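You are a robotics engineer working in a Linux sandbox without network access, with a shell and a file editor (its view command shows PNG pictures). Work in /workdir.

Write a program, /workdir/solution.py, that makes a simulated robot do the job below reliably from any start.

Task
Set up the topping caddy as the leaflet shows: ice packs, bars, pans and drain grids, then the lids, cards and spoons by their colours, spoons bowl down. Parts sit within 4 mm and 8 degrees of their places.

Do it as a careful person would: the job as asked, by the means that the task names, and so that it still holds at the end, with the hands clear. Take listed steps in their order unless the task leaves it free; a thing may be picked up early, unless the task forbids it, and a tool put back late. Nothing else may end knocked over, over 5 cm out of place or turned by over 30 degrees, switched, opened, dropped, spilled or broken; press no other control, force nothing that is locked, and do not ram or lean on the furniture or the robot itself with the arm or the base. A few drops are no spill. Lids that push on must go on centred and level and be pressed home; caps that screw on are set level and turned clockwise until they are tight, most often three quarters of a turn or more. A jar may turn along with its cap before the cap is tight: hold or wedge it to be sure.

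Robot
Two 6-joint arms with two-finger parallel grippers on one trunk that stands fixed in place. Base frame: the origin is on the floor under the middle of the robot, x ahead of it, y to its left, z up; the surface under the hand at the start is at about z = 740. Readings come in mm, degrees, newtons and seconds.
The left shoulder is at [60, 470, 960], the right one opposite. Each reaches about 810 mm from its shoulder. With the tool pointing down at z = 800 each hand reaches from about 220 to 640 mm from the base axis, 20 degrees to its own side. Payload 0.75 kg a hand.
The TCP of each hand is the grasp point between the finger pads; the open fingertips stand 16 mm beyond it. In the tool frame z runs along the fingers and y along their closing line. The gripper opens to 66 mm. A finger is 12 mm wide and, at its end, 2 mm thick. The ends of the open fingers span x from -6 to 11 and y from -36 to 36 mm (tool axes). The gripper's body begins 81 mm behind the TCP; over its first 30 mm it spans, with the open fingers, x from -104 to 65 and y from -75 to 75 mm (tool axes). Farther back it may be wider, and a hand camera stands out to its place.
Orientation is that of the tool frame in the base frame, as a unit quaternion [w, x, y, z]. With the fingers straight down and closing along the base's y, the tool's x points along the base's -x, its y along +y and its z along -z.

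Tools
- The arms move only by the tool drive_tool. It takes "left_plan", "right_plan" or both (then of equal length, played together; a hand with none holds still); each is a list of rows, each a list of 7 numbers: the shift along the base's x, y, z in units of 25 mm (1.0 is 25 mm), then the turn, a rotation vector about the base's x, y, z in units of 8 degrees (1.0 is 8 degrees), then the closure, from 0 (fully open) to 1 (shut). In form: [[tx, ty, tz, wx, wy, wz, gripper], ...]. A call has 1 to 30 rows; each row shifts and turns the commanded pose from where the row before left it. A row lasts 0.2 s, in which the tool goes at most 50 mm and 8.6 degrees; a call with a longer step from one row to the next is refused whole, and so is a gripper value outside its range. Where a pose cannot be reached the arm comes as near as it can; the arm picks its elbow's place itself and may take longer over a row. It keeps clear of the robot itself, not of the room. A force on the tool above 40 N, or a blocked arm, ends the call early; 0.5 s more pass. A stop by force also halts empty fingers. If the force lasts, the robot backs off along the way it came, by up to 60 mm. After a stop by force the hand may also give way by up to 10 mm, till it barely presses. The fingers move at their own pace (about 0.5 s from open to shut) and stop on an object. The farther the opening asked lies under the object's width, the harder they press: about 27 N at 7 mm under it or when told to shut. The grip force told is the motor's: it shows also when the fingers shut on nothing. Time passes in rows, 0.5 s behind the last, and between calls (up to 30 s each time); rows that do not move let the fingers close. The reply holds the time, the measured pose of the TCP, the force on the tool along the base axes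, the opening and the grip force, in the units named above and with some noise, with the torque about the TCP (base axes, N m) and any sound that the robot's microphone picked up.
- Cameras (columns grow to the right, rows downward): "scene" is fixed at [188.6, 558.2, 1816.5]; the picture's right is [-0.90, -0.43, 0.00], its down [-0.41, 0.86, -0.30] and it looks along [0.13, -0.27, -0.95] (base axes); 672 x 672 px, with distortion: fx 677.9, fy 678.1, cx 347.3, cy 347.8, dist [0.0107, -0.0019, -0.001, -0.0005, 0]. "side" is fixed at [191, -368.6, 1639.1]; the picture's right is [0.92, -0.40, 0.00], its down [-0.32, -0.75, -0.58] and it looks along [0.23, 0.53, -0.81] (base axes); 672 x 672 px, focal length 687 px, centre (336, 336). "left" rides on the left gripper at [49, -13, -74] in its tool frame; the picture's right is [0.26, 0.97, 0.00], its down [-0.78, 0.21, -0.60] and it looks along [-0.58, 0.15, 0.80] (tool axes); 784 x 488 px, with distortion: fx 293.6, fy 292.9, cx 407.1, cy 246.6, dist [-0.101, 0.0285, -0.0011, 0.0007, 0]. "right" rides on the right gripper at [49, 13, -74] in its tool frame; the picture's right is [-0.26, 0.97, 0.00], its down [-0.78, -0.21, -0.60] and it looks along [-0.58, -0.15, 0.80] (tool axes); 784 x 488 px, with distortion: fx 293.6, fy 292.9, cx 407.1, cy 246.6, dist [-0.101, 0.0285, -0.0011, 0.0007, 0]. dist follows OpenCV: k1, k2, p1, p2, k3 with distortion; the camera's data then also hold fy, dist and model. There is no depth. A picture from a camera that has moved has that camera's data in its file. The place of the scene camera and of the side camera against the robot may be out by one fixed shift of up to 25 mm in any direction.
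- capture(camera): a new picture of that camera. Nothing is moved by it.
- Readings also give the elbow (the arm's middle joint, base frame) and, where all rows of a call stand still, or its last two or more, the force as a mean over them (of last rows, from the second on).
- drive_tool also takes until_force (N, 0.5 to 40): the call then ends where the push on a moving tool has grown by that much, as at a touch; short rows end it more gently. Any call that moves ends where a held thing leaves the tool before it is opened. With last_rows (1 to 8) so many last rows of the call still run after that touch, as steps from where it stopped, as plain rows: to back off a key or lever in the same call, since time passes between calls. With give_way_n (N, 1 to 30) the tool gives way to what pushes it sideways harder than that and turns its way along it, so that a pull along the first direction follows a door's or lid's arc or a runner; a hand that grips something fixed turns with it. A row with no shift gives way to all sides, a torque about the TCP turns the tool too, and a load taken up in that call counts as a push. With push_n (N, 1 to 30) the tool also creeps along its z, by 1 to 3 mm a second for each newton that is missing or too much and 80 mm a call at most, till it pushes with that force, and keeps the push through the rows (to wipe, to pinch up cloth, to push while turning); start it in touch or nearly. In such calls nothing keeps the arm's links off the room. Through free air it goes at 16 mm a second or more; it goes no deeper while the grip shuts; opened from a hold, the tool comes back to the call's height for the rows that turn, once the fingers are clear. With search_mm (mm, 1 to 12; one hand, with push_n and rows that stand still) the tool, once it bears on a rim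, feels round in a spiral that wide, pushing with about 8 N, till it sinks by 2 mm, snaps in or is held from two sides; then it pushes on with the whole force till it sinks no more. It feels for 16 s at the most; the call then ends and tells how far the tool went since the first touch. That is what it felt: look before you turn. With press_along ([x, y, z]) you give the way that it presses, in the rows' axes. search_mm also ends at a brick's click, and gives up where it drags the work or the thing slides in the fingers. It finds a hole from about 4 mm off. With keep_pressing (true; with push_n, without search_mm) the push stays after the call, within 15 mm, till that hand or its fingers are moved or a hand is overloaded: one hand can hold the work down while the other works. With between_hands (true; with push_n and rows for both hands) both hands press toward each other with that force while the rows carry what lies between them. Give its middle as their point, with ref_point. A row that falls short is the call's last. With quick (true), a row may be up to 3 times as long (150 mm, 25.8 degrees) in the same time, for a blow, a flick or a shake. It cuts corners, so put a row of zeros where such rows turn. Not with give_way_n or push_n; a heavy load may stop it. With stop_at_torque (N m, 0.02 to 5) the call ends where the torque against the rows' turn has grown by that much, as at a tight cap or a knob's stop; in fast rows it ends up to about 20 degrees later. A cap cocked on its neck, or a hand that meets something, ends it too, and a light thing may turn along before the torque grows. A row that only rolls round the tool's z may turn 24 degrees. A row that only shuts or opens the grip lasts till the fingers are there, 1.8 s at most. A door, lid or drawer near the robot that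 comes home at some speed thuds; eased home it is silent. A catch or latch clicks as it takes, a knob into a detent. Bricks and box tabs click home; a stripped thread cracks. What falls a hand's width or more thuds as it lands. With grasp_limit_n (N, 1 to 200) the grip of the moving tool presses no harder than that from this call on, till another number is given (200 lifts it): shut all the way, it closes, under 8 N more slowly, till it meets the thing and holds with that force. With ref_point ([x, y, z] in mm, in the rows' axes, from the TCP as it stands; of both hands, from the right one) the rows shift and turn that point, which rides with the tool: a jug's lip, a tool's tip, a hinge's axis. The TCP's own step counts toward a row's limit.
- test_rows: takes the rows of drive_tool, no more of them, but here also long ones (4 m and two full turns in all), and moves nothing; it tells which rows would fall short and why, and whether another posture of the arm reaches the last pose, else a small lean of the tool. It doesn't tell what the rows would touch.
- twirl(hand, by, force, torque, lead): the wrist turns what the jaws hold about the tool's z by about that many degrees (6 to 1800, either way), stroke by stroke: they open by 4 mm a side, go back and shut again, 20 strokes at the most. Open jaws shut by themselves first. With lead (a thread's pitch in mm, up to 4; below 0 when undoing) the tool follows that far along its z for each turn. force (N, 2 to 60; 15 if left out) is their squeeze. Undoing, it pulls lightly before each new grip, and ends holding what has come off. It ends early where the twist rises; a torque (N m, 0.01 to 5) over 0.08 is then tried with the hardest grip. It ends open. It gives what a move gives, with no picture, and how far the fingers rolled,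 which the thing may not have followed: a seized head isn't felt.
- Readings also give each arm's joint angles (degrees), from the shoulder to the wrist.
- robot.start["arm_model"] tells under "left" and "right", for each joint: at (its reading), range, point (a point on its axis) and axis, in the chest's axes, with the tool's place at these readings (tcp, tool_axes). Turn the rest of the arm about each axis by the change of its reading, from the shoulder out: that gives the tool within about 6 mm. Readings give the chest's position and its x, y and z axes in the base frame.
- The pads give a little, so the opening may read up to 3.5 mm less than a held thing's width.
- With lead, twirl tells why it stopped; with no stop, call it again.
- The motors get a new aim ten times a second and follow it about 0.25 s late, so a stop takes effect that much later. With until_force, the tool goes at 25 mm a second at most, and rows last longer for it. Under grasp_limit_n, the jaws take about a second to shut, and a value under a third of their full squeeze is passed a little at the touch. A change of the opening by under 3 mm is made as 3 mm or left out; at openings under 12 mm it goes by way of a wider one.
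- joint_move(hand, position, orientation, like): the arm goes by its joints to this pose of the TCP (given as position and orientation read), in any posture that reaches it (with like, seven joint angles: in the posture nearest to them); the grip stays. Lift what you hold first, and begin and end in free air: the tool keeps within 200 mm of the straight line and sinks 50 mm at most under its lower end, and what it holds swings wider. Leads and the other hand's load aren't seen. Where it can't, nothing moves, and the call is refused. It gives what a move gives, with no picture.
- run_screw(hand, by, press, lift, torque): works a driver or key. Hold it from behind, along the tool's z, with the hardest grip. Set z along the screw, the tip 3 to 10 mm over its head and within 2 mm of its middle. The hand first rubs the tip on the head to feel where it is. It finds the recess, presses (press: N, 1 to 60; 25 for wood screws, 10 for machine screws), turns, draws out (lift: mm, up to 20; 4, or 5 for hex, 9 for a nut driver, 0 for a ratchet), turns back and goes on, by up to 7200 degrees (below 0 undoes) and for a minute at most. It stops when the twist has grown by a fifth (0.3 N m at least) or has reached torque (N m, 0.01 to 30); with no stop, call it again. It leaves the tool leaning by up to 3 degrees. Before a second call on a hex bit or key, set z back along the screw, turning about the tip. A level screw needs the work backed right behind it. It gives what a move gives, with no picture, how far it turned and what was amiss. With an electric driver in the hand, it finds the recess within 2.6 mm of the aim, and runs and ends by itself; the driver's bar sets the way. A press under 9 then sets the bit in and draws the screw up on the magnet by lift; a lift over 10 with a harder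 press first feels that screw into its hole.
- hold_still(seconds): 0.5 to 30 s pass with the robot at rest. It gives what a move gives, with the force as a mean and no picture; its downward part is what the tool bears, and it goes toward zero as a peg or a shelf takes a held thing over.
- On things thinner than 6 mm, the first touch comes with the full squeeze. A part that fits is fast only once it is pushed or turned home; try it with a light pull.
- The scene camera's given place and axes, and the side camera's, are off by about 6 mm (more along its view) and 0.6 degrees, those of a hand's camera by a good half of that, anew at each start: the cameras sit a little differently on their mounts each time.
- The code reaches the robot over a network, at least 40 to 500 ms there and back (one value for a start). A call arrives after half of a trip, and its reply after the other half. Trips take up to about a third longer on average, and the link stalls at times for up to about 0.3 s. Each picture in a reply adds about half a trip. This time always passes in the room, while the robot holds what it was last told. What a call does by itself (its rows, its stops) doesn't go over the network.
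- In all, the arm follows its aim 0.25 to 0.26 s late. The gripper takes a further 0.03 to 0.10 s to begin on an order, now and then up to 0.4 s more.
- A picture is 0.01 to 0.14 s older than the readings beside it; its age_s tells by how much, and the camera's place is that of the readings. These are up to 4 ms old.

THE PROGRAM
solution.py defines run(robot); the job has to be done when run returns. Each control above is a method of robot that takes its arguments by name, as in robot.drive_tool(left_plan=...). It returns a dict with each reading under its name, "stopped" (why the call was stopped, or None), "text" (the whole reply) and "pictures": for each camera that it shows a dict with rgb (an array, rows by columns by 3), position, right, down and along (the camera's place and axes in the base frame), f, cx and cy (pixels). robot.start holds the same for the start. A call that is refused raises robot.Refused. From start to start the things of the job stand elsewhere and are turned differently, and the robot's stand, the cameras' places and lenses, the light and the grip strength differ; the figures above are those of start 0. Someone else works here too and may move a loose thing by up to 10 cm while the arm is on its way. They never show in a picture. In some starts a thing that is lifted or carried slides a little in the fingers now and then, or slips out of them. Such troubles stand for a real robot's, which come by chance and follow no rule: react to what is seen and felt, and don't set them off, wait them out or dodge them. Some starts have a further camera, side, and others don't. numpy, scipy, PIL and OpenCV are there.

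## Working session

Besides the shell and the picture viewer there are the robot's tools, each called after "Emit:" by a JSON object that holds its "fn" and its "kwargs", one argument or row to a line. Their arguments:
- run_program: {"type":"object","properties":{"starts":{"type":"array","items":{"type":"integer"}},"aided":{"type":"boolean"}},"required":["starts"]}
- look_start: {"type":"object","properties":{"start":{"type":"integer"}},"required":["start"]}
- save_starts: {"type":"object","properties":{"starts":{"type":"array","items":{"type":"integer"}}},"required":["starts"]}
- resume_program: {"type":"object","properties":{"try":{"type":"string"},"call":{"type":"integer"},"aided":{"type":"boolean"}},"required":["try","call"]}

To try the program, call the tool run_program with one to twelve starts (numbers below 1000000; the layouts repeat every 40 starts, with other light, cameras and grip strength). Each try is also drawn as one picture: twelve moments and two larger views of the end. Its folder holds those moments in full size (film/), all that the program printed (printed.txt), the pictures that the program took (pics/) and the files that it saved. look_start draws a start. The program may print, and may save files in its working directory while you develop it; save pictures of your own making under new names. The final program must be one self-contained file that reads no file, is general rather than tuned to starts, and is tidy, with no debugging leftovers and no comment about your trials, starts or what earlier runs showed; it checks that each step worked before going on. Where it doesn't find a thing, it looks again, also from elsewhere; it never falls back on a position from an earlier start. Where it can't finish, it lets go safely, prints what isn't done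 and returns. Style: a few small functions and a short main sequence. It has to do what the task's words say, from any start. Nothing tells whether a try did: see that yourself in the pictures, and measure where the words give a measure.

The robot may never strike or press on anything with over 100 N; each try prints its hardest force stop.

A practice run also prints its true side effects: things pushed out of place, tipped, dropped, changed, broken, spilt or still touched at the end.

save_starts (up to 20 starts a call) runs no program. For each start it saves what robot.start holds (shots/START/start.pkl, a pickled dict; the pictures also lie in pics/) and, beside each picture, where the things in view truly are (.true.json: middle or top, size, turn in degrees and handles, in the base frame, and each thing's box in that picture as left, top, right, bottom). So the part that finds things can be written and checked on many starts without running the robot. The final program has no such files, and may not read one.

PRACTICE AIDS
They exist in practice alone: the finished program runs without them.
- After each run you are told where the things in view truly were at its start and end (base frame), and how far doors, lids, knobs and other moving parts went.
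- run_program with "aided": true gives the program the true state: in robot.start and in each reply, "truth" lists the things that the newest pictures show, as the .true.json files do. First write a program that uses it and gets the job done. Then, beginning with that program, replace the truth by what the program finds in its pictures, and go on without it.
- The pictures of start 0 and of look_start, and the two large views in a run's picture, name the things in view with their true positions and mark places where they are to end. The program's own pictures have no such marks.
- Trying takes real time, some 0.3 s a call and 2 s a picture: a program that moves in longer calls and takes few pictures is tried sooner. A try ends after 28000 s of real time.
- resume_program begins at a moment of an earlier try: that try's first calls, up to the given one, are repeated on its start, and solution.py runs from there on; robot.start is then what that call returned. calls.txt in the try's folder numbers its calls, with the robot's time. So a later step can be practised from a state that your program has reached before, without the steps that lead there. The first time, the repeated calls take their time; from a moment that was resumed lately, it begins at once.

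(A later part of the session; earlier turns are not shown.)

Emit:
{"fn": "run_program", "kwargs": {
  "starts": [2059,2048,2044,2065,2071,2075,2043,2045,2050,2055]
}}

```text
start 2059: the program ran to its end; ended at 2589 s after 1128 calls; force stops 0; side effects: none; picture: runs/038_start2059/film.png
truly, at the start (base frame, mm): topping caddy middle [551.0, 168.0, 775.0], turned 99.0 degrees; ice pack middle [617.0, -45.0, 754.0], turned -93.0 degrees; pan bar middle [467.0, -225.0, 756.0], turned -90.0 degrees; ice pack middle [617.0, -123.0, 754.0], turned -87.0 degrees; pan bar middle [415.0, -305.0, 746.0], turned -87.0 degrees; topping pan middle [458.0, 559.0, 769.0], turned -90.0 degrees; drain grid middle [462.0, -43.0, 758.0], turned -90.0 degrees; yellow pan lid middle [599.0, 465.0, 758.0], turned -90.0 degrees; cheese card middle [689.0, 377.0, 764.0], turned -90.0 degrees; yellow topping spoon middle [635.0, -221.0, 753.0], turned 90.0 degrees; topping pan middle [458.0, 465.0, 769.0], turned -90.0 degrees; drain grid middle [462.0, -109.0, 758.0], turned -90.0 degrees; green pan lid middle [599.0, 371.0, 758.0], turned -90.0 degrees; chives card middle [689.0, 553.0, 764.0], turned -90.0 degrees; green topping spoon middle [635.0, -259.0, 753.0], turned 90.0 degrees; topping pan middle [458.0, 371.0, 769.0], turned -90.0 degrees
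truly, at the end (base frame, mm): topping caddy middle [518.0, 184.0, 775.0], turned 100.0 degrees; ice pack middle [523.0, 132.0, 762.0], turned 100.0 degrees; pan bar middle [518.0, 145.0, 804.0], turned 100.0 degrees; ice pack middle [506.0, 230.0, 762.0], turned 100.0 degrees; pan bar middle [505.0, 220.0, 804.0], turned 100.0 degrees; topping pan middle [500.0, 256.0, 799.0], turned -80.0 degrees; drain grid middle [527.0, 106.0, 792.0], turned -79.0 degrees; yellow pan lid middle [525.0, 107.0, 831.0], turned -80.0 degrees; cheese card middle [619.0, 125.0, 772.0], turned -80.0 degrees; yellow topping spoon middle [449.0, 95.0, 814.0], turned 101.0 degrees; topping pan middle [513.0, 182.0, 799.0], turned 100.0 degrees; drain grid middle [513.0, 180.0, 792.0], turned -80.0 degrees; green pan lid middle [513.0, 183.0, 831.0], turned -80.0 degrees; chives card middle [605.0, 199.0, 772.0], turned 100.0 degrees; green topping spoon middle [436.0, 169.0, 814.0], turned 101.0 degrees; topping pan middle [526.0, 107.0, 799.0], turned -80.0 degrees
the caddy is set up
calls 1128 real 1407 s, in robot 1107 s, cpu 166 s rss 212

start 2048: the program ran to its end; ended at 3088 s after 1224 calls; force stops 0; side effects: none; picture: runs/038_start2048/film.png
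truly, at the start (base frame, mm): topping caddy middle [515.0, 102.0, 775.0], turned -88.0 degrees; ice pack middle [612.0, -96.0, 754.0], turned -95.0 degrees; pan bar middle [457.0, -272.0, 756.0], turned -92.0 degrees; ice pack middle [610.0, -174.0, 754.0], turned -89.0 degrees; pan bar middle [456.0, -308.0, 756.0], turned -92.0 degrees; topping pan middle [458.0, 509.0, 769.0], turned -90.0 degrees; drain grid middle [457.0, -90.0, 758.0], turned -92.0 degrees; yellow pan lid middle [599.0, 415.0, 758.0], turned -90.0 degrees; cheese card middle [689.0, 327.0, 764.0], turned -90.0 degrees; yellow topping spoon middle [625.0, -273.0, 753.0], turned 88.0 degrees; topping pan middle [458.0, 415.0, 769.0], turned -90.0 degrees; drain grid middle [456.0, -156.0, 758.0], turned -92.0 degrees; green pan lid middle [599.0, 321.0, 758.0], turned -90.0 degrees; chives card middle [689.0, 503.0, 764.0], turned -90.0 degrees; green topping spoon middle [624.0, -311.0, 753.0], turned 88.0 degrees; topping pan middle [458.0, 321.0, 769.0], turned -90.0 degrees
truly, at the end (base frame, mm): topping caddy middle [497.0, 117.0, 775.0], turned -80.0 degrees; ice pack middle [497.0, 168.0, 762.0], turned 100.0 degrees; pan bar middle [498.0, 156.0, 804.0], turned 100.0 degrees; ice pack middle [513.0, 69.0, 762.0], turned 100.0 degrees; pan bar middle [510.0, 81.0, 804.0], turned 100.0 degrees; topping pan middle [517.0, 45.0, 799.0], turned 100.0 degrees; drain grid middle [492.0, 194.0, 792.0], turned -80.0 degrees; yellow pan lid middle [493.0, 193.0, 831.0], turned -80.0 degrees; cheese card middle [396.0, 176.0, 772.0], turned -80.0 degrees; yellow topping spoon middle [566.0, 204.0, 814.0], turned -82.0 degrees; topping pan middle [504.0, 118.0, 799.0], turned 99.0 degrees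; drain grid middle [505.0, 119.0, 792.0], turned -81.0 degrees; green pan lid middle [505.0, 117.0, 831.0], turned -81.0 degrees; chives card middle [409.0, 102.0, 772.0], turned -80.0 degrees; green topping spoon middle [580.0, 129.0, 814.0], turned -80.0 degrees; topping pan middle [492.0, 194.0, 799.0], turned -80.0 degrees
the caddy is set up
calls 1224 real 1633 s, in robot 1281 s, cpu 206 s rss 227

start 2044: the program ran to its end; ended at 2342 s after 1032 calls; force stops 0; side effects: none; picture: runs/038_start2044/film.png
truly, at the start (base frame, mm): topping caddy middle [516.0, 181.0, 775.0], turned 5.0 degrees; ice pack middle [623.0, -39.0, 754.0], turned -95.0 degrees; pan bar middle [467.0, -213.0, 756.0], turned -92.0 degrees; ice pack middle [620.0, -117.0, 754.0], turned -89.0 degrees; pan bar middle [455.0, -285.0, 746.0], turned -94.0 degrees; topping pan middle [458.0, 559.0, 769.0], turned -90.0 degrees; drain grid middle [468.0, -31.0, 758.0], turned -92.0 degrees; yellow pan lid middle [599.0, 465.0, 758.0], turned -90.0 degrees; cheese card middle [689.0, 377.0, 764.0], turned -90.0 degrees; yellow topping spoon middle [634.0, -215.0, 753.0], turned 88.0 degrees; topping pan middle [458.0, 465.0, 769.0], turned -90.0 degrees; drain grid middle [466.0, -97.0, 758.0], turned -92.0 degrees; green pan lid middle [599.0, 371.0, 758.0], turned -90.0 degrees; chives card middle [689.0, 553.0, 764.0], turned -90.0 degrees; green topping spoon middle [633.0, -253.0, 753.0], turned 88.0 degrees; topping pan middle [458.0, 371.0, 769.0], turned -90.0 degrees
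truly, at the end (base frame, mm): topping caddy middle [516.0, 181.0, 775.0], turned 5.0 degrees; ice pack middle [465.0, 185.0, 762.0], turned 5.0 degrees; pan bar middle [477.0, 185.0, 804.0], turned -175.0 degrees; ice pack middle [565.0, 194.0, 762.0], turned 5.0 degrees; pan bar middle [553.0, 192.0, 804.0], turned -175.0 degrees; topping pan middle [592.0, 193.0, 799.0], turned -174.0 degrees; drain grid middle [439.0, 180.0, 792.0], turned 6.0 degrees; yellow pan lid middle [439.0, 182.0, 831.0], turned -174.0 degrees; cheese card middle [447.0, 85.0, 772.0], turned -175.0 degrees; yellow topping spoon middle [433.0, 256.0, 815.0], turned 5.0 degrees; topping pan middle [515.0, 189.0, 799.0], turned 6.0 degrees; drain grid middle [517.0, 191.0, 792.0], turned 6.0 degrees; green pan lid middle [516.0, 189.0, 831.0], turned -174.0 degrees; chives card middle [523.0, 92.0, 772.0], turned -175.0 degrees; green topping spoon middle [507.0, 264.0, 814.0], turned 6.0 degrees; topping pan middle [438.0, 182.0, 799.0], turned 6.0 degrees
the caddy is set up
calls 1032 real 1312 s, in robot 950 s, cpu 198 s rss 232

start 2065: the program ran to its end; ended at 2936 s after 1345 calls; force stops 0; side effects: none; picture: runs/038_start2065/film.png
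truly, at the start (base frame, mm): topping caddy middle [554.0, 158.0, 775.0], turned -77.0 degrees; ice pack middle [611.0, -54.0, 754.0], turned -89.0 degrees; pan bar middle [473.0, -243.0, 756.0], turned -86.0 degrees; ice pack middle [616.0, -132.0, 754.0], turned -83.0 degrees; pan bar middle [419.0, -295.0, 757.0], turned -75.0 degrees; topping pan middle [458.0, 559.0, 769.0], turned -90.0 degrees; drain grid middle [456.0, -62.0, 758.0], turned -86.0 degrees; yellow pan lid middle [599.0, 465.0, 758.0], turned -90.0 degrees; cheese card middle [689.0, 377.0, 764.0], turned -90.0 degrees; yellow topping spoon middle [640.0, -228.0, 753.0], turned 94.0 degrees; topping pan middle [458.0, 465.0, 769.0], turned -90.0 degrees; drain grid middle [460.0, -128.0, 758.0], turned -86.0 degrees; green pan lid middle [599.0, 371.0, 758.0], turned -90.0 degrees; chives card middle [689.0, 553.0, 764.0], turned -90.0 degrees; green topping spoon middle [642.0, -266.0, 753.0], turned 94.0 degrees; topping pan middle [458.0, 371.0, 769.0], turned -90.0 degrees
truly, at the end (base frame, mm): topping caddy middle [534.0, 171.0, 775.0], turned -69.0 degrees; ice pack middle [524.0, 220.0, 762.0], turned 111.0 degrees; pan bar middle [527.0, 209.0, 804.0], turned 18.0 degrees; ice pack middle [561.0, 125.0, 762.0], turned 111.0 degrees; pan bar middle [555.0, 138.0, 804.0], turned 111.0 degrees; topping pan middle [568.0, 103.0, 799.0], turned 112.0 degrees; drain grid middle [516.0, 242.0, 792.0], turned -68.0 degrees; yellow pan lid middle [515.0, 243.0, 831.0], turned -69.0 degrees; cheese card middle [424.0, 210.0, 772.0], turned -69.0 degrees; yellow topping spoon middle [586.0, 271.0, 814.0], turned -69.0 degrees; topping pan middle [542.0, 173.0, 799.0], turned 111.0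 degrees; drain grid middle [543.0, 172.0, 792.0], turned 111.0 degrees; green pan lid middle [543.0, 173.0, 831.0], turned -69.0 degrees; chives card middle [451.0, 139.0, 772.0], turned 111.0 degrees; green topping spoon middle [614.0, 199.0, 814.0], turned -69.0 degrees; topping pan middle [515.0, 243.0, 799.0], turned -69.0 degrees
the caddy is set up
calls 1345 real 1705 s, in robot 1258 s, cpu 281 s rss 258

start 2071: the program ran to its end; ended at 2097 s after 966 calls; force stops 0; side effects: none; picture: runs/038_start2071/film.png
truly, at the start (base frame, mm): topping caddy middle [557.0, 201.0, 775.0], turned -175.0 degrees; ice pack middle [617.0, 5.0, 754.0], turned -93.0 degrees; pan bar middle [467.0, -175.0, 756.0], turned -90.0 degrees; ice pack middle [617.0, -73.0, 754.0], turned -87.0 degrees; pan bar middle [490.0, -250.0, 746.0], turned -82.0 degrees; topping pan middle [458.0, 609.0, 769.0], turned -90.0 degrees; drain grid middle [485.0, 39.0, 760.0], turned 101.0 degrees; yellow pan lid middle [599.0, 515.0, 758.0], turned -90.0 degrees; cheese card middle [689.0, 427.0, 764.0], turned -90.0 degrees; yellow topping spoon middle [634.0, -171.0, 753.0], turned 90.0 degrees; topping pan middle [458.0, 515.0, 769.0], turned -90.0 degrees; drain grid middle [462.0, -59.0, 758.0], turned -90.0 degrees; green pan lid middle [599.0, 421.0, 758.0], turned -90.0 degrees; chives card middle [689.0, 603.0, 764.0], turned -90.0 degrees; green topping spoon middle [634.0, -209.0, 753.0], turned 90.0 degrees; topping pan middle [458.0, 421.0, 769.0], turned -90.0 degrees
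truly, at the end (base frame, mm): topping caddy middle [526.0, 218.0, 775.0], turned -179.0 degrees; ice pack middle [579.0, 211.0, 762.0], turned -179.0 degrees; pan bar middle [565.0, 211.0, 804.0], turned 1.0 degrees; ice pack middle [477.0, 208.0, 762.0], turned -179.0 degrees; pan bar middle [489.0, 209.0, 804.0], turned -179.0 degrees; topping pan middle [452.0, 208.0, 799.0], turned -178.0 degrees; drain grid middle [605.0, 211.0, 792.0], turned -178.0 degrees; yellow pan lid middle [603.0, 212.0, 831.0], turned -179.0 degrees; cheese card middle [602.0, 309.0, 772.0], turned -179.0 degrees; yellow topping spoon middle [606.0, 136.0, 814.0], turned -179.0 degrees; topping pan middle [527.0, 209.0, 799.0], turned 1.0 degrees; drain grid middle [528.0, 208.0, 792.0], turned 1.0 degrees; green pan lid middle [528.0, 209.0, 831.0], turned -179.0 degrees; chives card middle [526.0, 307.0, 772.0], turned -179.0 degrees; green topping spoon middle [531.0, 136.0, 815.0], turned -179.0 degrees; topping pan middle [603.0, 212.0, 799.0], turned 1.0 degrees
the caddy is set up
calls 966 real 1216 s, in robot 918 s, cpu 165 s rss 226

start 2075: the program ran to its end; ended at 3251 s after 1278 calls; force stops 0; side effects: none; picture: runs/038_start2075/film.png
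truly, at the start (base frame, mm): topping caddy middle [516.0, 214.0, 775.0], turned -87.0 degrees; ice pack middle [617.0, 5.0, 754.0], turned -93.0 degrees; pan bar middle [467.0, -175.0, 756.0], turned -90.0 degrees; ice pack middle [617.0, -73.0, 754.0], turned -87.0 degrees; pan bar middle [458.0, -245.0, 756.0], turned -58.0 degrees; topping pan middle [458.0, 609.0, 769.0], turned -90.0 degrees; drain grid middle [439.0, 36.0, 760.0], turned 87.0 degrees; yellow pan lid middle [599.0, 515.0, 758.0], turned -90.0 degrees; cheese card middle [689.0, 427.0, 764.0], turned -90.0 degrees; yellow topping spoon middle [634.0, -171.0, 753.0], turned 90.0 degrees; topping pan middle [458.0, 515.0, 769.0], turned -90.0 degrees; drain grid middle [462.0, -59.0, 758.0], turned -90.0 degrees; green pan lid middle [599.0, 421.0, 758.0], turned -90.0 degrees; chives card middle [689.0, 603.0, 764.0], turned -90.0 degrees; green topping spoon middle [634.0, -209.0, 753.0], turned 90.0 degrees; topping pan middle [458.0, 421.0, 769.0], turned -90.0 degrees
truly, at the end (base frame, mm): topping caddy middle [516.0, 214.0, 775.0], turned -87.0 degrees; ice pack middle [522.0, 265.0, 762.0], turned -87.0 degrees; pan bar middle [521.0, 253.0, 804.0], turned -88.0 degrees; ice pack middle [528.0, 165.0, 762.0], turned 92.0 degrees; pan bar middle [524.0, 176.0, 804.0], turned -87.0 degrees; topping pan middle [526.0, 139.0, 799.0], turned 93.0 degrees; drain grid middle [520.0, 293.0, 792.0], turned 93.0 degrees; yellow pan lid middle [519.0, 291.0, 831.0], turned -87.0 degrees; cheese card middle [423.0, 287.0, 772.0], turned -88.0 degrees; yellow topping spoon middle [744.0, -107.0, 753.0], turned 95.0 degrees; topping pan middle [521.0, 214.0, 799.0], turned 93.0 degrees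; drain grid middle [521.0, 212.0, 792.0], turned -87.0 degrees; green pan lid middle [522.0, 213.0, 831.0], turned -88.0 degrees; chives card middle [427.0, 209.0, 772.0], turned 93.0 degrees; green topping spoon middle [747.0, -144.0, 753.0], turned 95.0 degrees; topping pan middle [519.0, 292.0, 799.0], turned 93.0 degrees
not in place: yellow spoon, green spoon, red spoon
calls 1278 real 1718 s, in robot 1285 s, cpu 273 s rss 240

start 2043: the program ran to its end; ended at 2379 s after 1046 calls; force stops 0; side effects: none; picture: runs/038_start2043/film.png
truly, at the start (base frame, mm): topping caddy middle [474.0, 202.0, 775.0], turned 11.0 degrees; ice pack middle [580.0, -12.0, 754.0], turned -95.0 degrees; pan bar middle [422.0, -185.0, 756.0], turned -92.0 degrees; ice pack middle [577.0, -90.0, 754.0], turned -89.0 degrees; pan bar middle [390.0, -256.0, 755.0], turned -125.0 degrees; topping pan middle [408.0, 609.0, 769.0], turned -90.0 degrees; drain grid middle [425.0, -3.0, 758.0], turned -92.0 degrees; yellow pan lid middle [549.0, 515.0, 758.0], turned -90.0 degrees; cheese card middle [639.0, 427.0, 764.0], turned -90.0 degrees; yellow topping spoon middle [590.0, -188.0, 753.0], turned 88.0 degrees; topping pan middle [408.0, 515.0, 769.0], turned -90.0 degrees; drain grid middle [422.0, -69.0, 758.0], turned -92.0 degrees; green pan lid middle [549.0, 421.0, 758.0], turned -90.0 degrees; chives card middle [639.0, 603.0, 764.0], turned -90.0 degrees; green topping spoon middle [588.0, -226.0, 753.0], turned 88.0 degrees; topping pan middle [408.0, 421.0, 769.0], turned -90.0 degrees
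truly, at the end (base frame, mm): topping caddy middle [431.0, 165.0, 775.0], turned 10.0 degrees; ice pack middle [379.0, 162.0, 762.0], turned -170.0 degrees; pan bar middle [392.0, 165.0, 804.0], turned -170.0 degrees; ice pack middle [478.0, 181.0, 762.0], turned 10.0 degrees; pan bar middle [467.0, 178.0, 804.0], turned -170.0 degrees; topping pan middle [504.0, 186.0, 799.0], turned -170.0 degrees; drain grid middle [355.0, 160.0, 792.0], turned 10.0 degrees; yellow pan lid middle [355.0, 158.0, 831.0], turned -170.0 degrees; cheese card middle [372.0, 65.0, 772.0], turned 10.0 degrees; yellow topping spoon middle [341.0, 233.0, 815.0], turned 10.0 degrees; topping pan middle [429.0, 172.0, 799.0], turned -170.0 degrees; drain grid middle [431.0, 173.0, 792.0], turned 10.0 degrees; green pan lid middle [429.0, 173.0, 831.0], turned -170.0 degrees; chives card middle [447.0, 78.0, 772.0], turned -170.0 degrees; green topping spoon middle [415.0, 247.0, 814.0], turned 10.0 degrees; topping pan middle [354.0, 159.0, 799.0], turned 10.0 degrees
the caddy is set up
calls 1046 real 1411 s, in robot 1004 s, cpu 244 s rss 249

start 2045: the program ran to its end; ended at 1943 s after 923 calls; force stops 0; side effects: none; picture: runs/038_start2045/film.png
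truly, at the start (base frame, mm): topping caddy middle [507.0, 225.0, 775.0], turned -85.0 degrees; ice pack middle [570.0, -3.0, 754.0], turned -96.0 degrees; pan bar middle [411.0, -175.0, 756.0], turned -93.0 degrees; ice pack middle [566.0, -81.0, 754.0], turned -90.0 degrees; pan bar middle [409.0, -211.0, 756.0], turned -93.0 degrees; topping pan middle [408.0, 609.0, 769.0], turned -90.0 degrees; drain grid middle [416.0, 7.0, 758.0], turned -93.0 degrees; yellow pan lid middle [549.0, 515.0, 758.0], turned -90.0 degrees; cheese card middle [639.0, 427.0, 764.0], turned -90.0 degrees; yellow topping spoon middle [578.0, -180.0, 753.0], turned 87.0 degrees; topping pan middle [408.0, 515.0, 769.0], turned -90.0 degrees; drain grid middle [412.0, -59.0, 758.0], turned -93.0 degrees; green pan lid middle [549.0, 421.0, 758.0], turned -90.0 degrees; chives card middle [639.0, 603.0, 764.0], turned -90.0 degrees; green topping spoon middle [576.0, -218.0, 753.0], turned 87.0 degrees; topping pan middle [408.0, 421.0, 769.0], turned -90.0 degrees
truly, at the end (base frame, mm): topping caddy middle [508.0, 225.0, 775.0], turned -85.0 degrees; ice pack middle [510.0, 276.0, 762.0], turned 96.0 degrees; pan bar middle [512.0, 264.0, 804.0], turned 95.0 degrees; ice pack middle [521.0, 176.0, 762.0], turned 96.0 degrees; pan bar middle [518.0, 188.0, 804.0], turned 96.0 degrees; topping pan middle [523.0, 149.0, 799.0], turned 95.0 degrees; drain grid middle [507.0, 303.0, 792.0], turned -84.0 degrees; yellow pan lid middle [507.0, 302.0, 831.0], turned -85.0 degrees; cheese card middle [412.0, 292.0, 772.0], turned -84.0 degrees; yellow topping spoon middle [583.0, 308.0, 814.0], turned -84.0 degrees; topping pan middle [514.0, 225.0, 799.0], turned 96.0 degrees;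 drain grid middle [514.0, 223.0, 792.0], turned -84.0 degrees; green pan lid middle [515.0, 224.0, 831.0], turned -84.0 degrees; chives card middle [419.0, 216.0, 772.0], turned -85.0 degrees; green topping spoon middle [591.0, 232.0, 814.0], turned -85.0 degrees; topping pan middle [506.0, 303.0, 799.0], turned -84.0 degrees
the caddy is set up
calls 923 real 1152 s, in robot 859 s, cpu 146 s rss 214

start 2050: the program ran to its end; ended at 2196 s after 1030 calls; force stops 0; side effects: none; picture: runs/038_start2050/film.png
truly, at the start (base frame, mm): topping caddy middle [478.0, 118.0, 775.0], turned -93.0 degrees; ice pack middle [563.0, -79.0, 754.0], turned -92.0 degrees; pan bar middle [387.0, -334.0, 746.0], turned 84.0 degrees; ice pack middle [564.0, -157.0, 754.0], turned -86.0 degrees; pan bar middle [416.0, -297.0, 756.0], turned -89.0 degrees; topping pan middle [408.0, 509.0, 769.0], turned -90.0 degrees; drain grid middle [408.0, -79.0, 758.0], turned -89.0 degrees; yellow pan lid middle [549.0, 415.0, 758.0], turned -90.0 degrees; cheese card middle [639.0, 327.0, 764.0], turned -90.0 degrees; yellow topping spoon middle [583.0, -255.0, 753.0], turned 91.0 degrees; topping pan middle [408.0, 415.0, 769.0], turned -90.0 degrees; drain grid middle [409.0, -145.0, 758.0], turned -89.0 degrees; green pan lid middle [549.0, 321.0, 758.0], turned -90.0 degrees; chives card middle [639.0, 503.0, 764.0], turned -90.0 degrees; green topping spoon middle [584.0, -293.0, 753.0], turned 91.0 degrees; topping pan middle [408.0, 321.0, 769.0], turned -90.0 degrees
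truly, at the end (base frame, mm): topping caddy middle [478.0, 118.0, 775.0], turned -93.0 degrees; ice pack middle [487.0, 168.0, 762.0], turned 87.0 degrees; pan bar middle [482.0, 80.0, 804.0], turned -93.0 degrees; ice pack middle [481.0, 68.0, 762.0], turned 87.0 degrees; pan bar middle [486.0, 156.0, 804.0], turned -92.0 degrees; topping pan middle [481.0, 43.0, 799.0], turned 86.0 degrees; drain grid middle [487.0, 190.0, 792.0], turned -93.0 degrees; yellow pan lid middle [488.0, 192.0, 831.0], turned -93.0 degrees; cheese card middle [393.0, 197.0, 772.0], turned 87.0 degrees; yellow topping spoon middle [565.0, 189.0, 814.0], turned -93.0 degrees; topping pan middle [485.0, 116.0, 799.0], turned 87.0 degrees; drain grid middle [485.0, 116.0, 792.0], turned -93.0 degrees; green pan lid middle [485.0, 116.0, 831.0], turned -93.0 degrees; chives card middle [389.0, 122.0, 772.0], turned 87.0 degrees; green topping spoon middle [561.0, 112.0, 814.0], turned -93.0 degrees; topping pan middle [488.0, 192.0, 799.0], turned -93.0 degrees
the caddy is set up
calls 1030 real 1279 s, in robot 951 s, cpu 173 s rss 236

start 2055: the program ran to its end; ended at 1832 s after 866 calls; force stops 0; side effects: none; picture: runs/038_start2055/film.png
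truly, at the start (base frame, mm): topping caddy middle [463.0, 217.0, 775.0], turned -21.0 degrees; ice pack middle [566.0, 6.0, 754.0], turned -94.0 degrees; pan bar middle [413.0, -172.0, 756.0], turned -91.0 degrees; ice pack middle [565.0, -72.0, 754.0], turned -88.0 degrees; pan bar middle [419.0, -250.0, 746.0], turned 90.0 degrees; topping pan middle [408.0, 609.0, 769.0], turned -90.0 degrees; drain grid middle [411.0, 10.0, 758.0], turned -91.0 degrees; yellow pan lid middle [549.0, 515.0, 758.0], turned -90.0 degrees; cheese card middle [639.0, 427.0, 764.0], turned -90.0 degrees; yellow topping spoon middle [581.0, -170.0, 753.0], turned 89.0 degrees; topping pan middle [408.0, 515.0, 769.0], turned -90.0 degrees; drain grid middle [410.0, -56.0, 758.0], turned -91.0 degrees; green pan lid middle [549.0, 421.0, 758.0], turned -90.0 degrees; chives card middle [639.0, 603.0, 764.0], turned -90.0 degrees; green topping spoon middle [581.0, -208.0, 753.0], turned 89.0 degrees; topping pan middle [408.0, 421.0, 769.0], turned -90.0 degrees
truly, at the end (base frame, mm): topping caddy middle [463.0, 217.0, 775.0], turned -21.0 degrees; ice pack middle [420.0, 238.0, 762.0], turned 159.0 degrees; pan bar middle [431.0, 237.0, 804.0], turned 159.0 degrees; ice pack middle [513.0, 204.0, 762.0], turned 159.0 degrees; pan bar middle [501.0, 209.0, 804.0], turned 159.0 degrees; topping pan middle [536.0, 194.0, 799.0], turned 159.0 degrees; drain grid middle [397.0, 250.0, 792.0], turned -21.0 degrees; yellow pan lid middle [396.0, 249.0, 831.0], turned 159.0 degrees; cheese card middle [361.0, 161.0, 772.0], turned 159.0 degrees; yellow topping spoon middle [423.0, 319.0, 815.0], turned -21.0 degrees; topping pan middle [467.0, 222.0, 799.0], turned 159.0 degrees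; drain grid middle [467.0, 223.0, 792.0], turned 159.0 degrees; green pan lid middle [468.0, 223.0, 831.0], turned 159.0 degrees; chives card middle [431.0, 134.0, 772.0], turned 159.0 degrees; green topping spoon middle [494.0, 293.0, 815.0], turned -21.0 degrees; topping pan middle [395.0, 250.0, 799.0], turned -21.0 degrees
the caddy is set up
calls 866 real 1083 s, in robot 828 s, cpu 128 s rss 214
```

```bash
cd /workdir; grep -E "PRINT|TEXT|FILL|SOUGHT|draw_|nudge" runs/038_start2075/log.txt | cut -c1-170 | awk '!/L nudge|R nudge/' | head -70; for d in runs/038*; do echo $d $(grep -c draw_tray_near $d/log.txt) $(grep PRINT $d/log.txt | grep -c card) $(grep PRINT $d/log.txt | grep -c spoon) $(grep -c PRINT $d/log.txt); done
```

```text
 258  287 c93  FILL blue ice pack -50
 332  420 c150  FILL blue ice pack 50
 353  452 c160  PRINT the fingers met something at the blue ice pack
 366  476 c169  PRINT the fingers met something at the blue ice pack
 380  500 c178  PRINT the fingers met something at the blue ice pack
 394  524 c187  PRINT the fingers met something at the blue ice pack
 407  548 c196  PRINT the fingers met something at the blue ice pack
 423  572 c205  PRINT the fingers met something at the blue ice pack
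 495  698 c258  FILL bar -38
 560  823 c309  FILL bar 38
 627  943 c360  FILL pan -76.0
 657 1002 c387  FILL pan 0.0
 691 1063 c414  FILL pan 76.0
 721 1126 c441  FILL drain grid -76.0
 755 1192 c471  FILL drain grid 0.0
 790 1259 c501  FILL drain grid 76.0
 850 1381 c553  FILL yellow lid -76.0
 876 1438 c578  FILL green lid 0.0
 904 1496 c604  FILL red lid 76.0
 925 1545 c624  PRINT the red lid did not go in
 939 1575 c638  PRINT the red lid does not sit right
 965 1630 c663  draw_tray_near 
 981 1674 c681  FILL yellow card -76.0
1009 1732 c707  PRINT the yellow card does not sit right
1036 1787 c733  FILL green card 0.0
1074 1854 c762  FILL red card 76.0
1105 1914 c786  PRINT the red card did not go in
1128 1947 c801  FILL red spoon 76.0
1138 1977 c811  PRINT the fingers met something at the red spoon
1147 2001 c820  PRINT the fingers met something at the red spoon
1156 2025 c829  PRINT the fingers met something at the red spoon
1166 2050 c838  PRINT the fingers met something at the red spoon
1175 2074 c847  PRINT the fingers met something at the red spoon
1184 2098 c856  PRINT the fingers met something at the red spoon
1192 2122 c865  PRINT the fingers met something at the red spoon
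1202 2146 c874  PRINT the fingers met something at the red spoon
1213 2167 c882  PRINT the red spoon is not where it was
1250 2221 c899     -> ('SOUGHT', 'red spoon', (array([ 653., -122.,  760.]), array([-1., -0.,  0.])), 'true', [])
1251 2221 c899  nudge 
1258 2240 c907  nudge 
1265 2258 c915  nudge 
1276 2284 c927  PRINT the red spoon is not where it was
1319 2345 c945     -> ('SOUGHT', 'red spoon', (array([ 653., -100.,  749.]), array([-0., -0., -1.])), 'true', [])
1320 2345 c945  nudge 
1338 2389 c962  PRINT the fingers met something at the red spoon
1354 2426 c975  PRINT the fingers met something at the red spoon
1362 2440 c979  nudge 
1370 2459 c987  nudge 
1378 2477 c995  nudge 
1385 2496 c1003  nudge 
1407 2547 c1023  PRINT the fingers met something at the red spoon
1417 2571 c1032  PRINT the fingers met something at the red spoon
1434 2610 c1045  PRINT the fingers met something at the red spoon
1450 2649 c1058  PRINT the fingers met something at the red spoon
1466 2684 c1071  PRINT the fingers met something at the red spoon
1477 2709 c1080  PRINT the fingers met something at the red spoon
1494 2749 c1094  PRINT the fingers met something at the red spoon
1510 2786 c1107  PRINT the fingers met something at the red spoon
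1528 2824 c1120  PRINT the fingers met something at the red spoon
1544 2861 c1133  PRINT the fingers met something at the red spoon
1550 2874 c1137  nudge 
1558 2893 c1145  nudge 
1567 2911 c1153  nudge 
1585 2953 c1170  PRINT the fingers met something at the red spoon
1596 2977 c1179  PRINT the fingers met something at the red spoon
1612 3014 c1192  PRINT the fingers met something at the red spoon
1629 3054 c1205  PRINT the fingers met something at the red spoon
1636 3067 c1209  nudge 
1655 3110 c1226  PRINT the fingers met something at the red spoon
1665 3134 c1235  PRINT the fingers met something at the red spoon
runs/038_start2043 0 3 1 12
runs/038_start2044 1 0 0 12
runs/038_start2045 0 0 5 7
runs/038_start2048 1 1 11 15
runs/038_start2050 0 0 7 11
runs/038_start2055 0 0 0 12
runs/038_start2059 1 0 6 14
runs/038_start2065 1 2 13 24
runs/038_start2071 1 0 1 6
runs/038_start2075 1 2 32 42
```

View /workdir/runs/038_start2075/film.png

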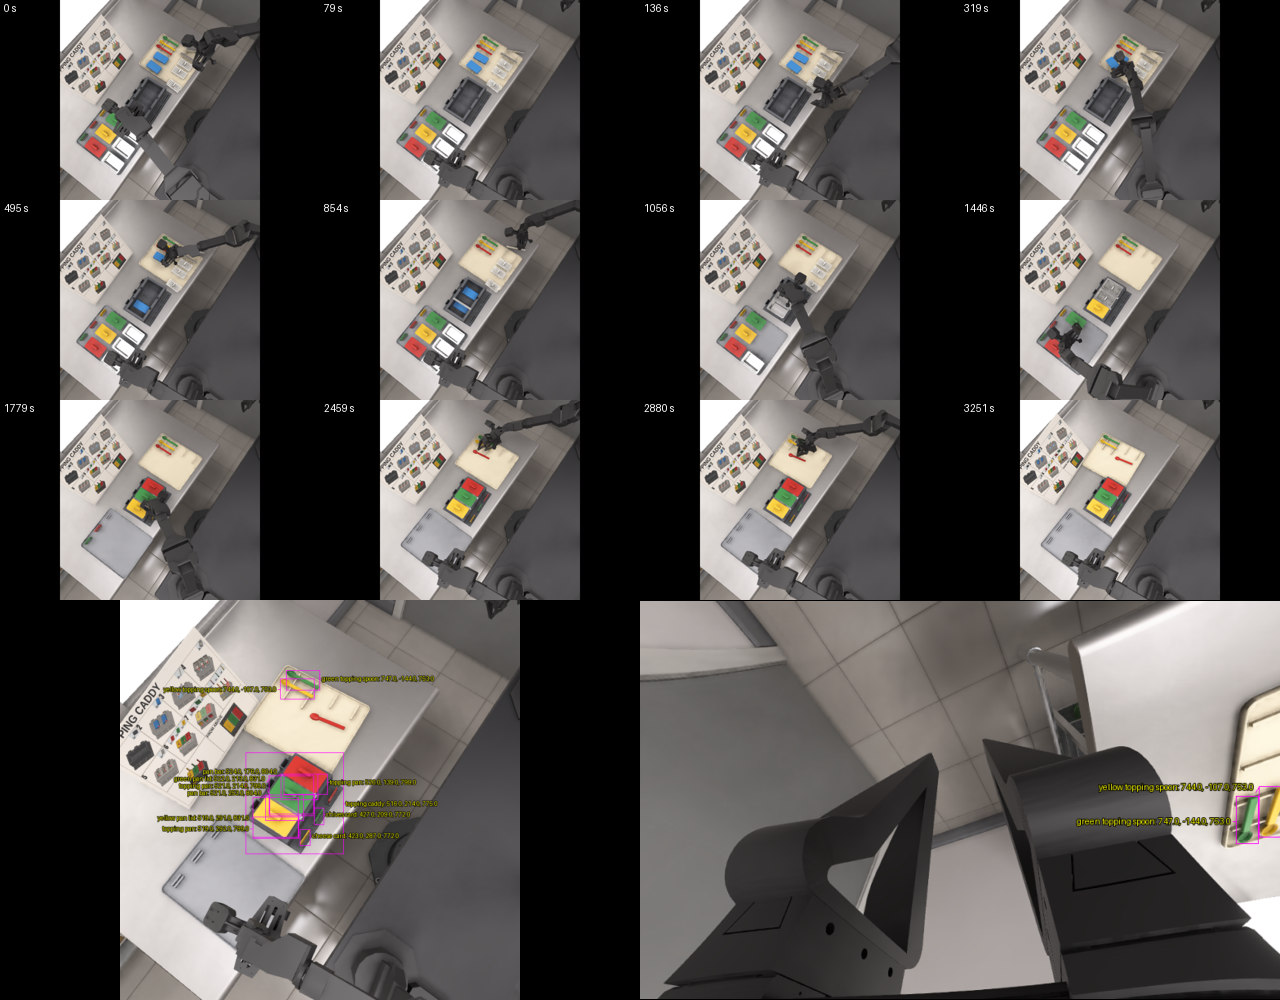

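```bash
cd /workdir; grep -E "PRINT|TEXT|FILL" runs/038_start2075/log.txt | cut -c1-260 | head -70
```

```text
 258  287 c93  FILL blue ice pack -50
 332  420 c150  FILL blue ice pack 50
 353  452 c160  PRINT the fingers met something at the blue ice pack
 366  476 c169  PRINT the fingers met something at the blue ice pack
 380  500 c178  PRINT the fingers met something at the blue ice pack
 394  524 c187  PRINT the fingers met something at the blue ice pack
 407  548 c196  PRINT the fingers met something at the blue ice pack
 423  572 c205  PRINT the fingers met something at the blue ice pack
 495  698 c258  FILL bar -38
 560  823 c309  FILL bar 38
 627  943 c360  FILL pan -76.0
 657 1002 c387  FILL pan 0.0
 691 1063 c414  FILL pan 76.0
 721 1126 c441  FILL drain grid -76.0
 755 1192 c471  FILL drain grid 0.0
 790 1259 c501  FILL drain grid 76.0
 850 1381 c553  FILL yellow lid -76.0
 876 1438 c578  FILL green lid 0.0
 904 1496 c604  FILL red lid 76.0
 925 1545 c624  PRINT the red lid did not go in
 939 1575 c638  PRINT the red lid does not sit right
 981 1674 c681  FILL yellow card -76.0
1009 1732 c707  PRINT the yellow card does not sit right
1036 1787 c733  FILL green card 0.0
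1074 1854 c762  FILL red card 76.0
1105 1914 c786  PRINT the red card did not go in
1128 1947 c801  FILL red spoon 76.0
1138 1977 c811  PRINT the fingers met something at the red spoon
1147 2001 c820  PRINT the fingers met something at the red spoon
1156 2025 c829  PRINT the fingers met something at the red spoon
1166 2050 c838  PRINT the fingers met something at the red spoon
1175 2074 c847  PRINT the fingers met something at the red spoon
1184 2098 c856  PRINT the fingers met something at the red spoon
1192 2122 c865  PRINT the fingers met something at the red spoon
1202 2146 c874  PRINT the fingers met something at the red spoon
1213 2167 c882  PRINT the red spoon is not where it was
1276 2284 c927  PRINT the red spoon is not where it was
1338 2389 c962  PRINT the fingers met something at the red spoon
1354 2426 c975  PRINT the fingers met something at the red spoon
1407 2547 c1023  PRINT the fingers met something at the red spoon
1417 2571 c1032  PRINT the fingers met something at the red spoon
1434 2610 c1045  PRINT the fingers met something at the red spoon
1450 2649 c1058  PRINT the fingers met something at the red spoon
1466 2684 c1071  PRINT the fingers met something at the red spoon
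1477 2709 c1080  PRINT the fingers met something at the red spoon
1494 2749 c1094  PRINT the fingers met something at the red spoon
1510 2786 c1107  PRINT the fingers met something at the red spoon
1528 2824 c1120  PRINT the fingers met something at the red spoon
1544 2861 c1133  PRINT the fingers met something at the red spoon
1585 2953 c1170  PRINT the fingers met something at the red spoon
1596 2977 c1179  PRINT the fingers met something at the red spoon
1612 3014 c1192  PRINT the fingers met something at the red spoon
1629 3054 c1205  PRINT the fingers met something at the red spoon
1655 3110 c1226  PRINT the fingers met something at the red spoon
1665 3134 c1235  PRINT the fingers met something at the red spoon
1683 3172 c1248  PRINT the fingers met something at the red spoon
1716 3245 c1277  PRINT the fingers met something at the red spoon
1716 3245 c1277  PRINT the red spoon does not get into its place
1718 3251 c1278  PRINT not in place: yellow spoon, green spoon, red spoon
```

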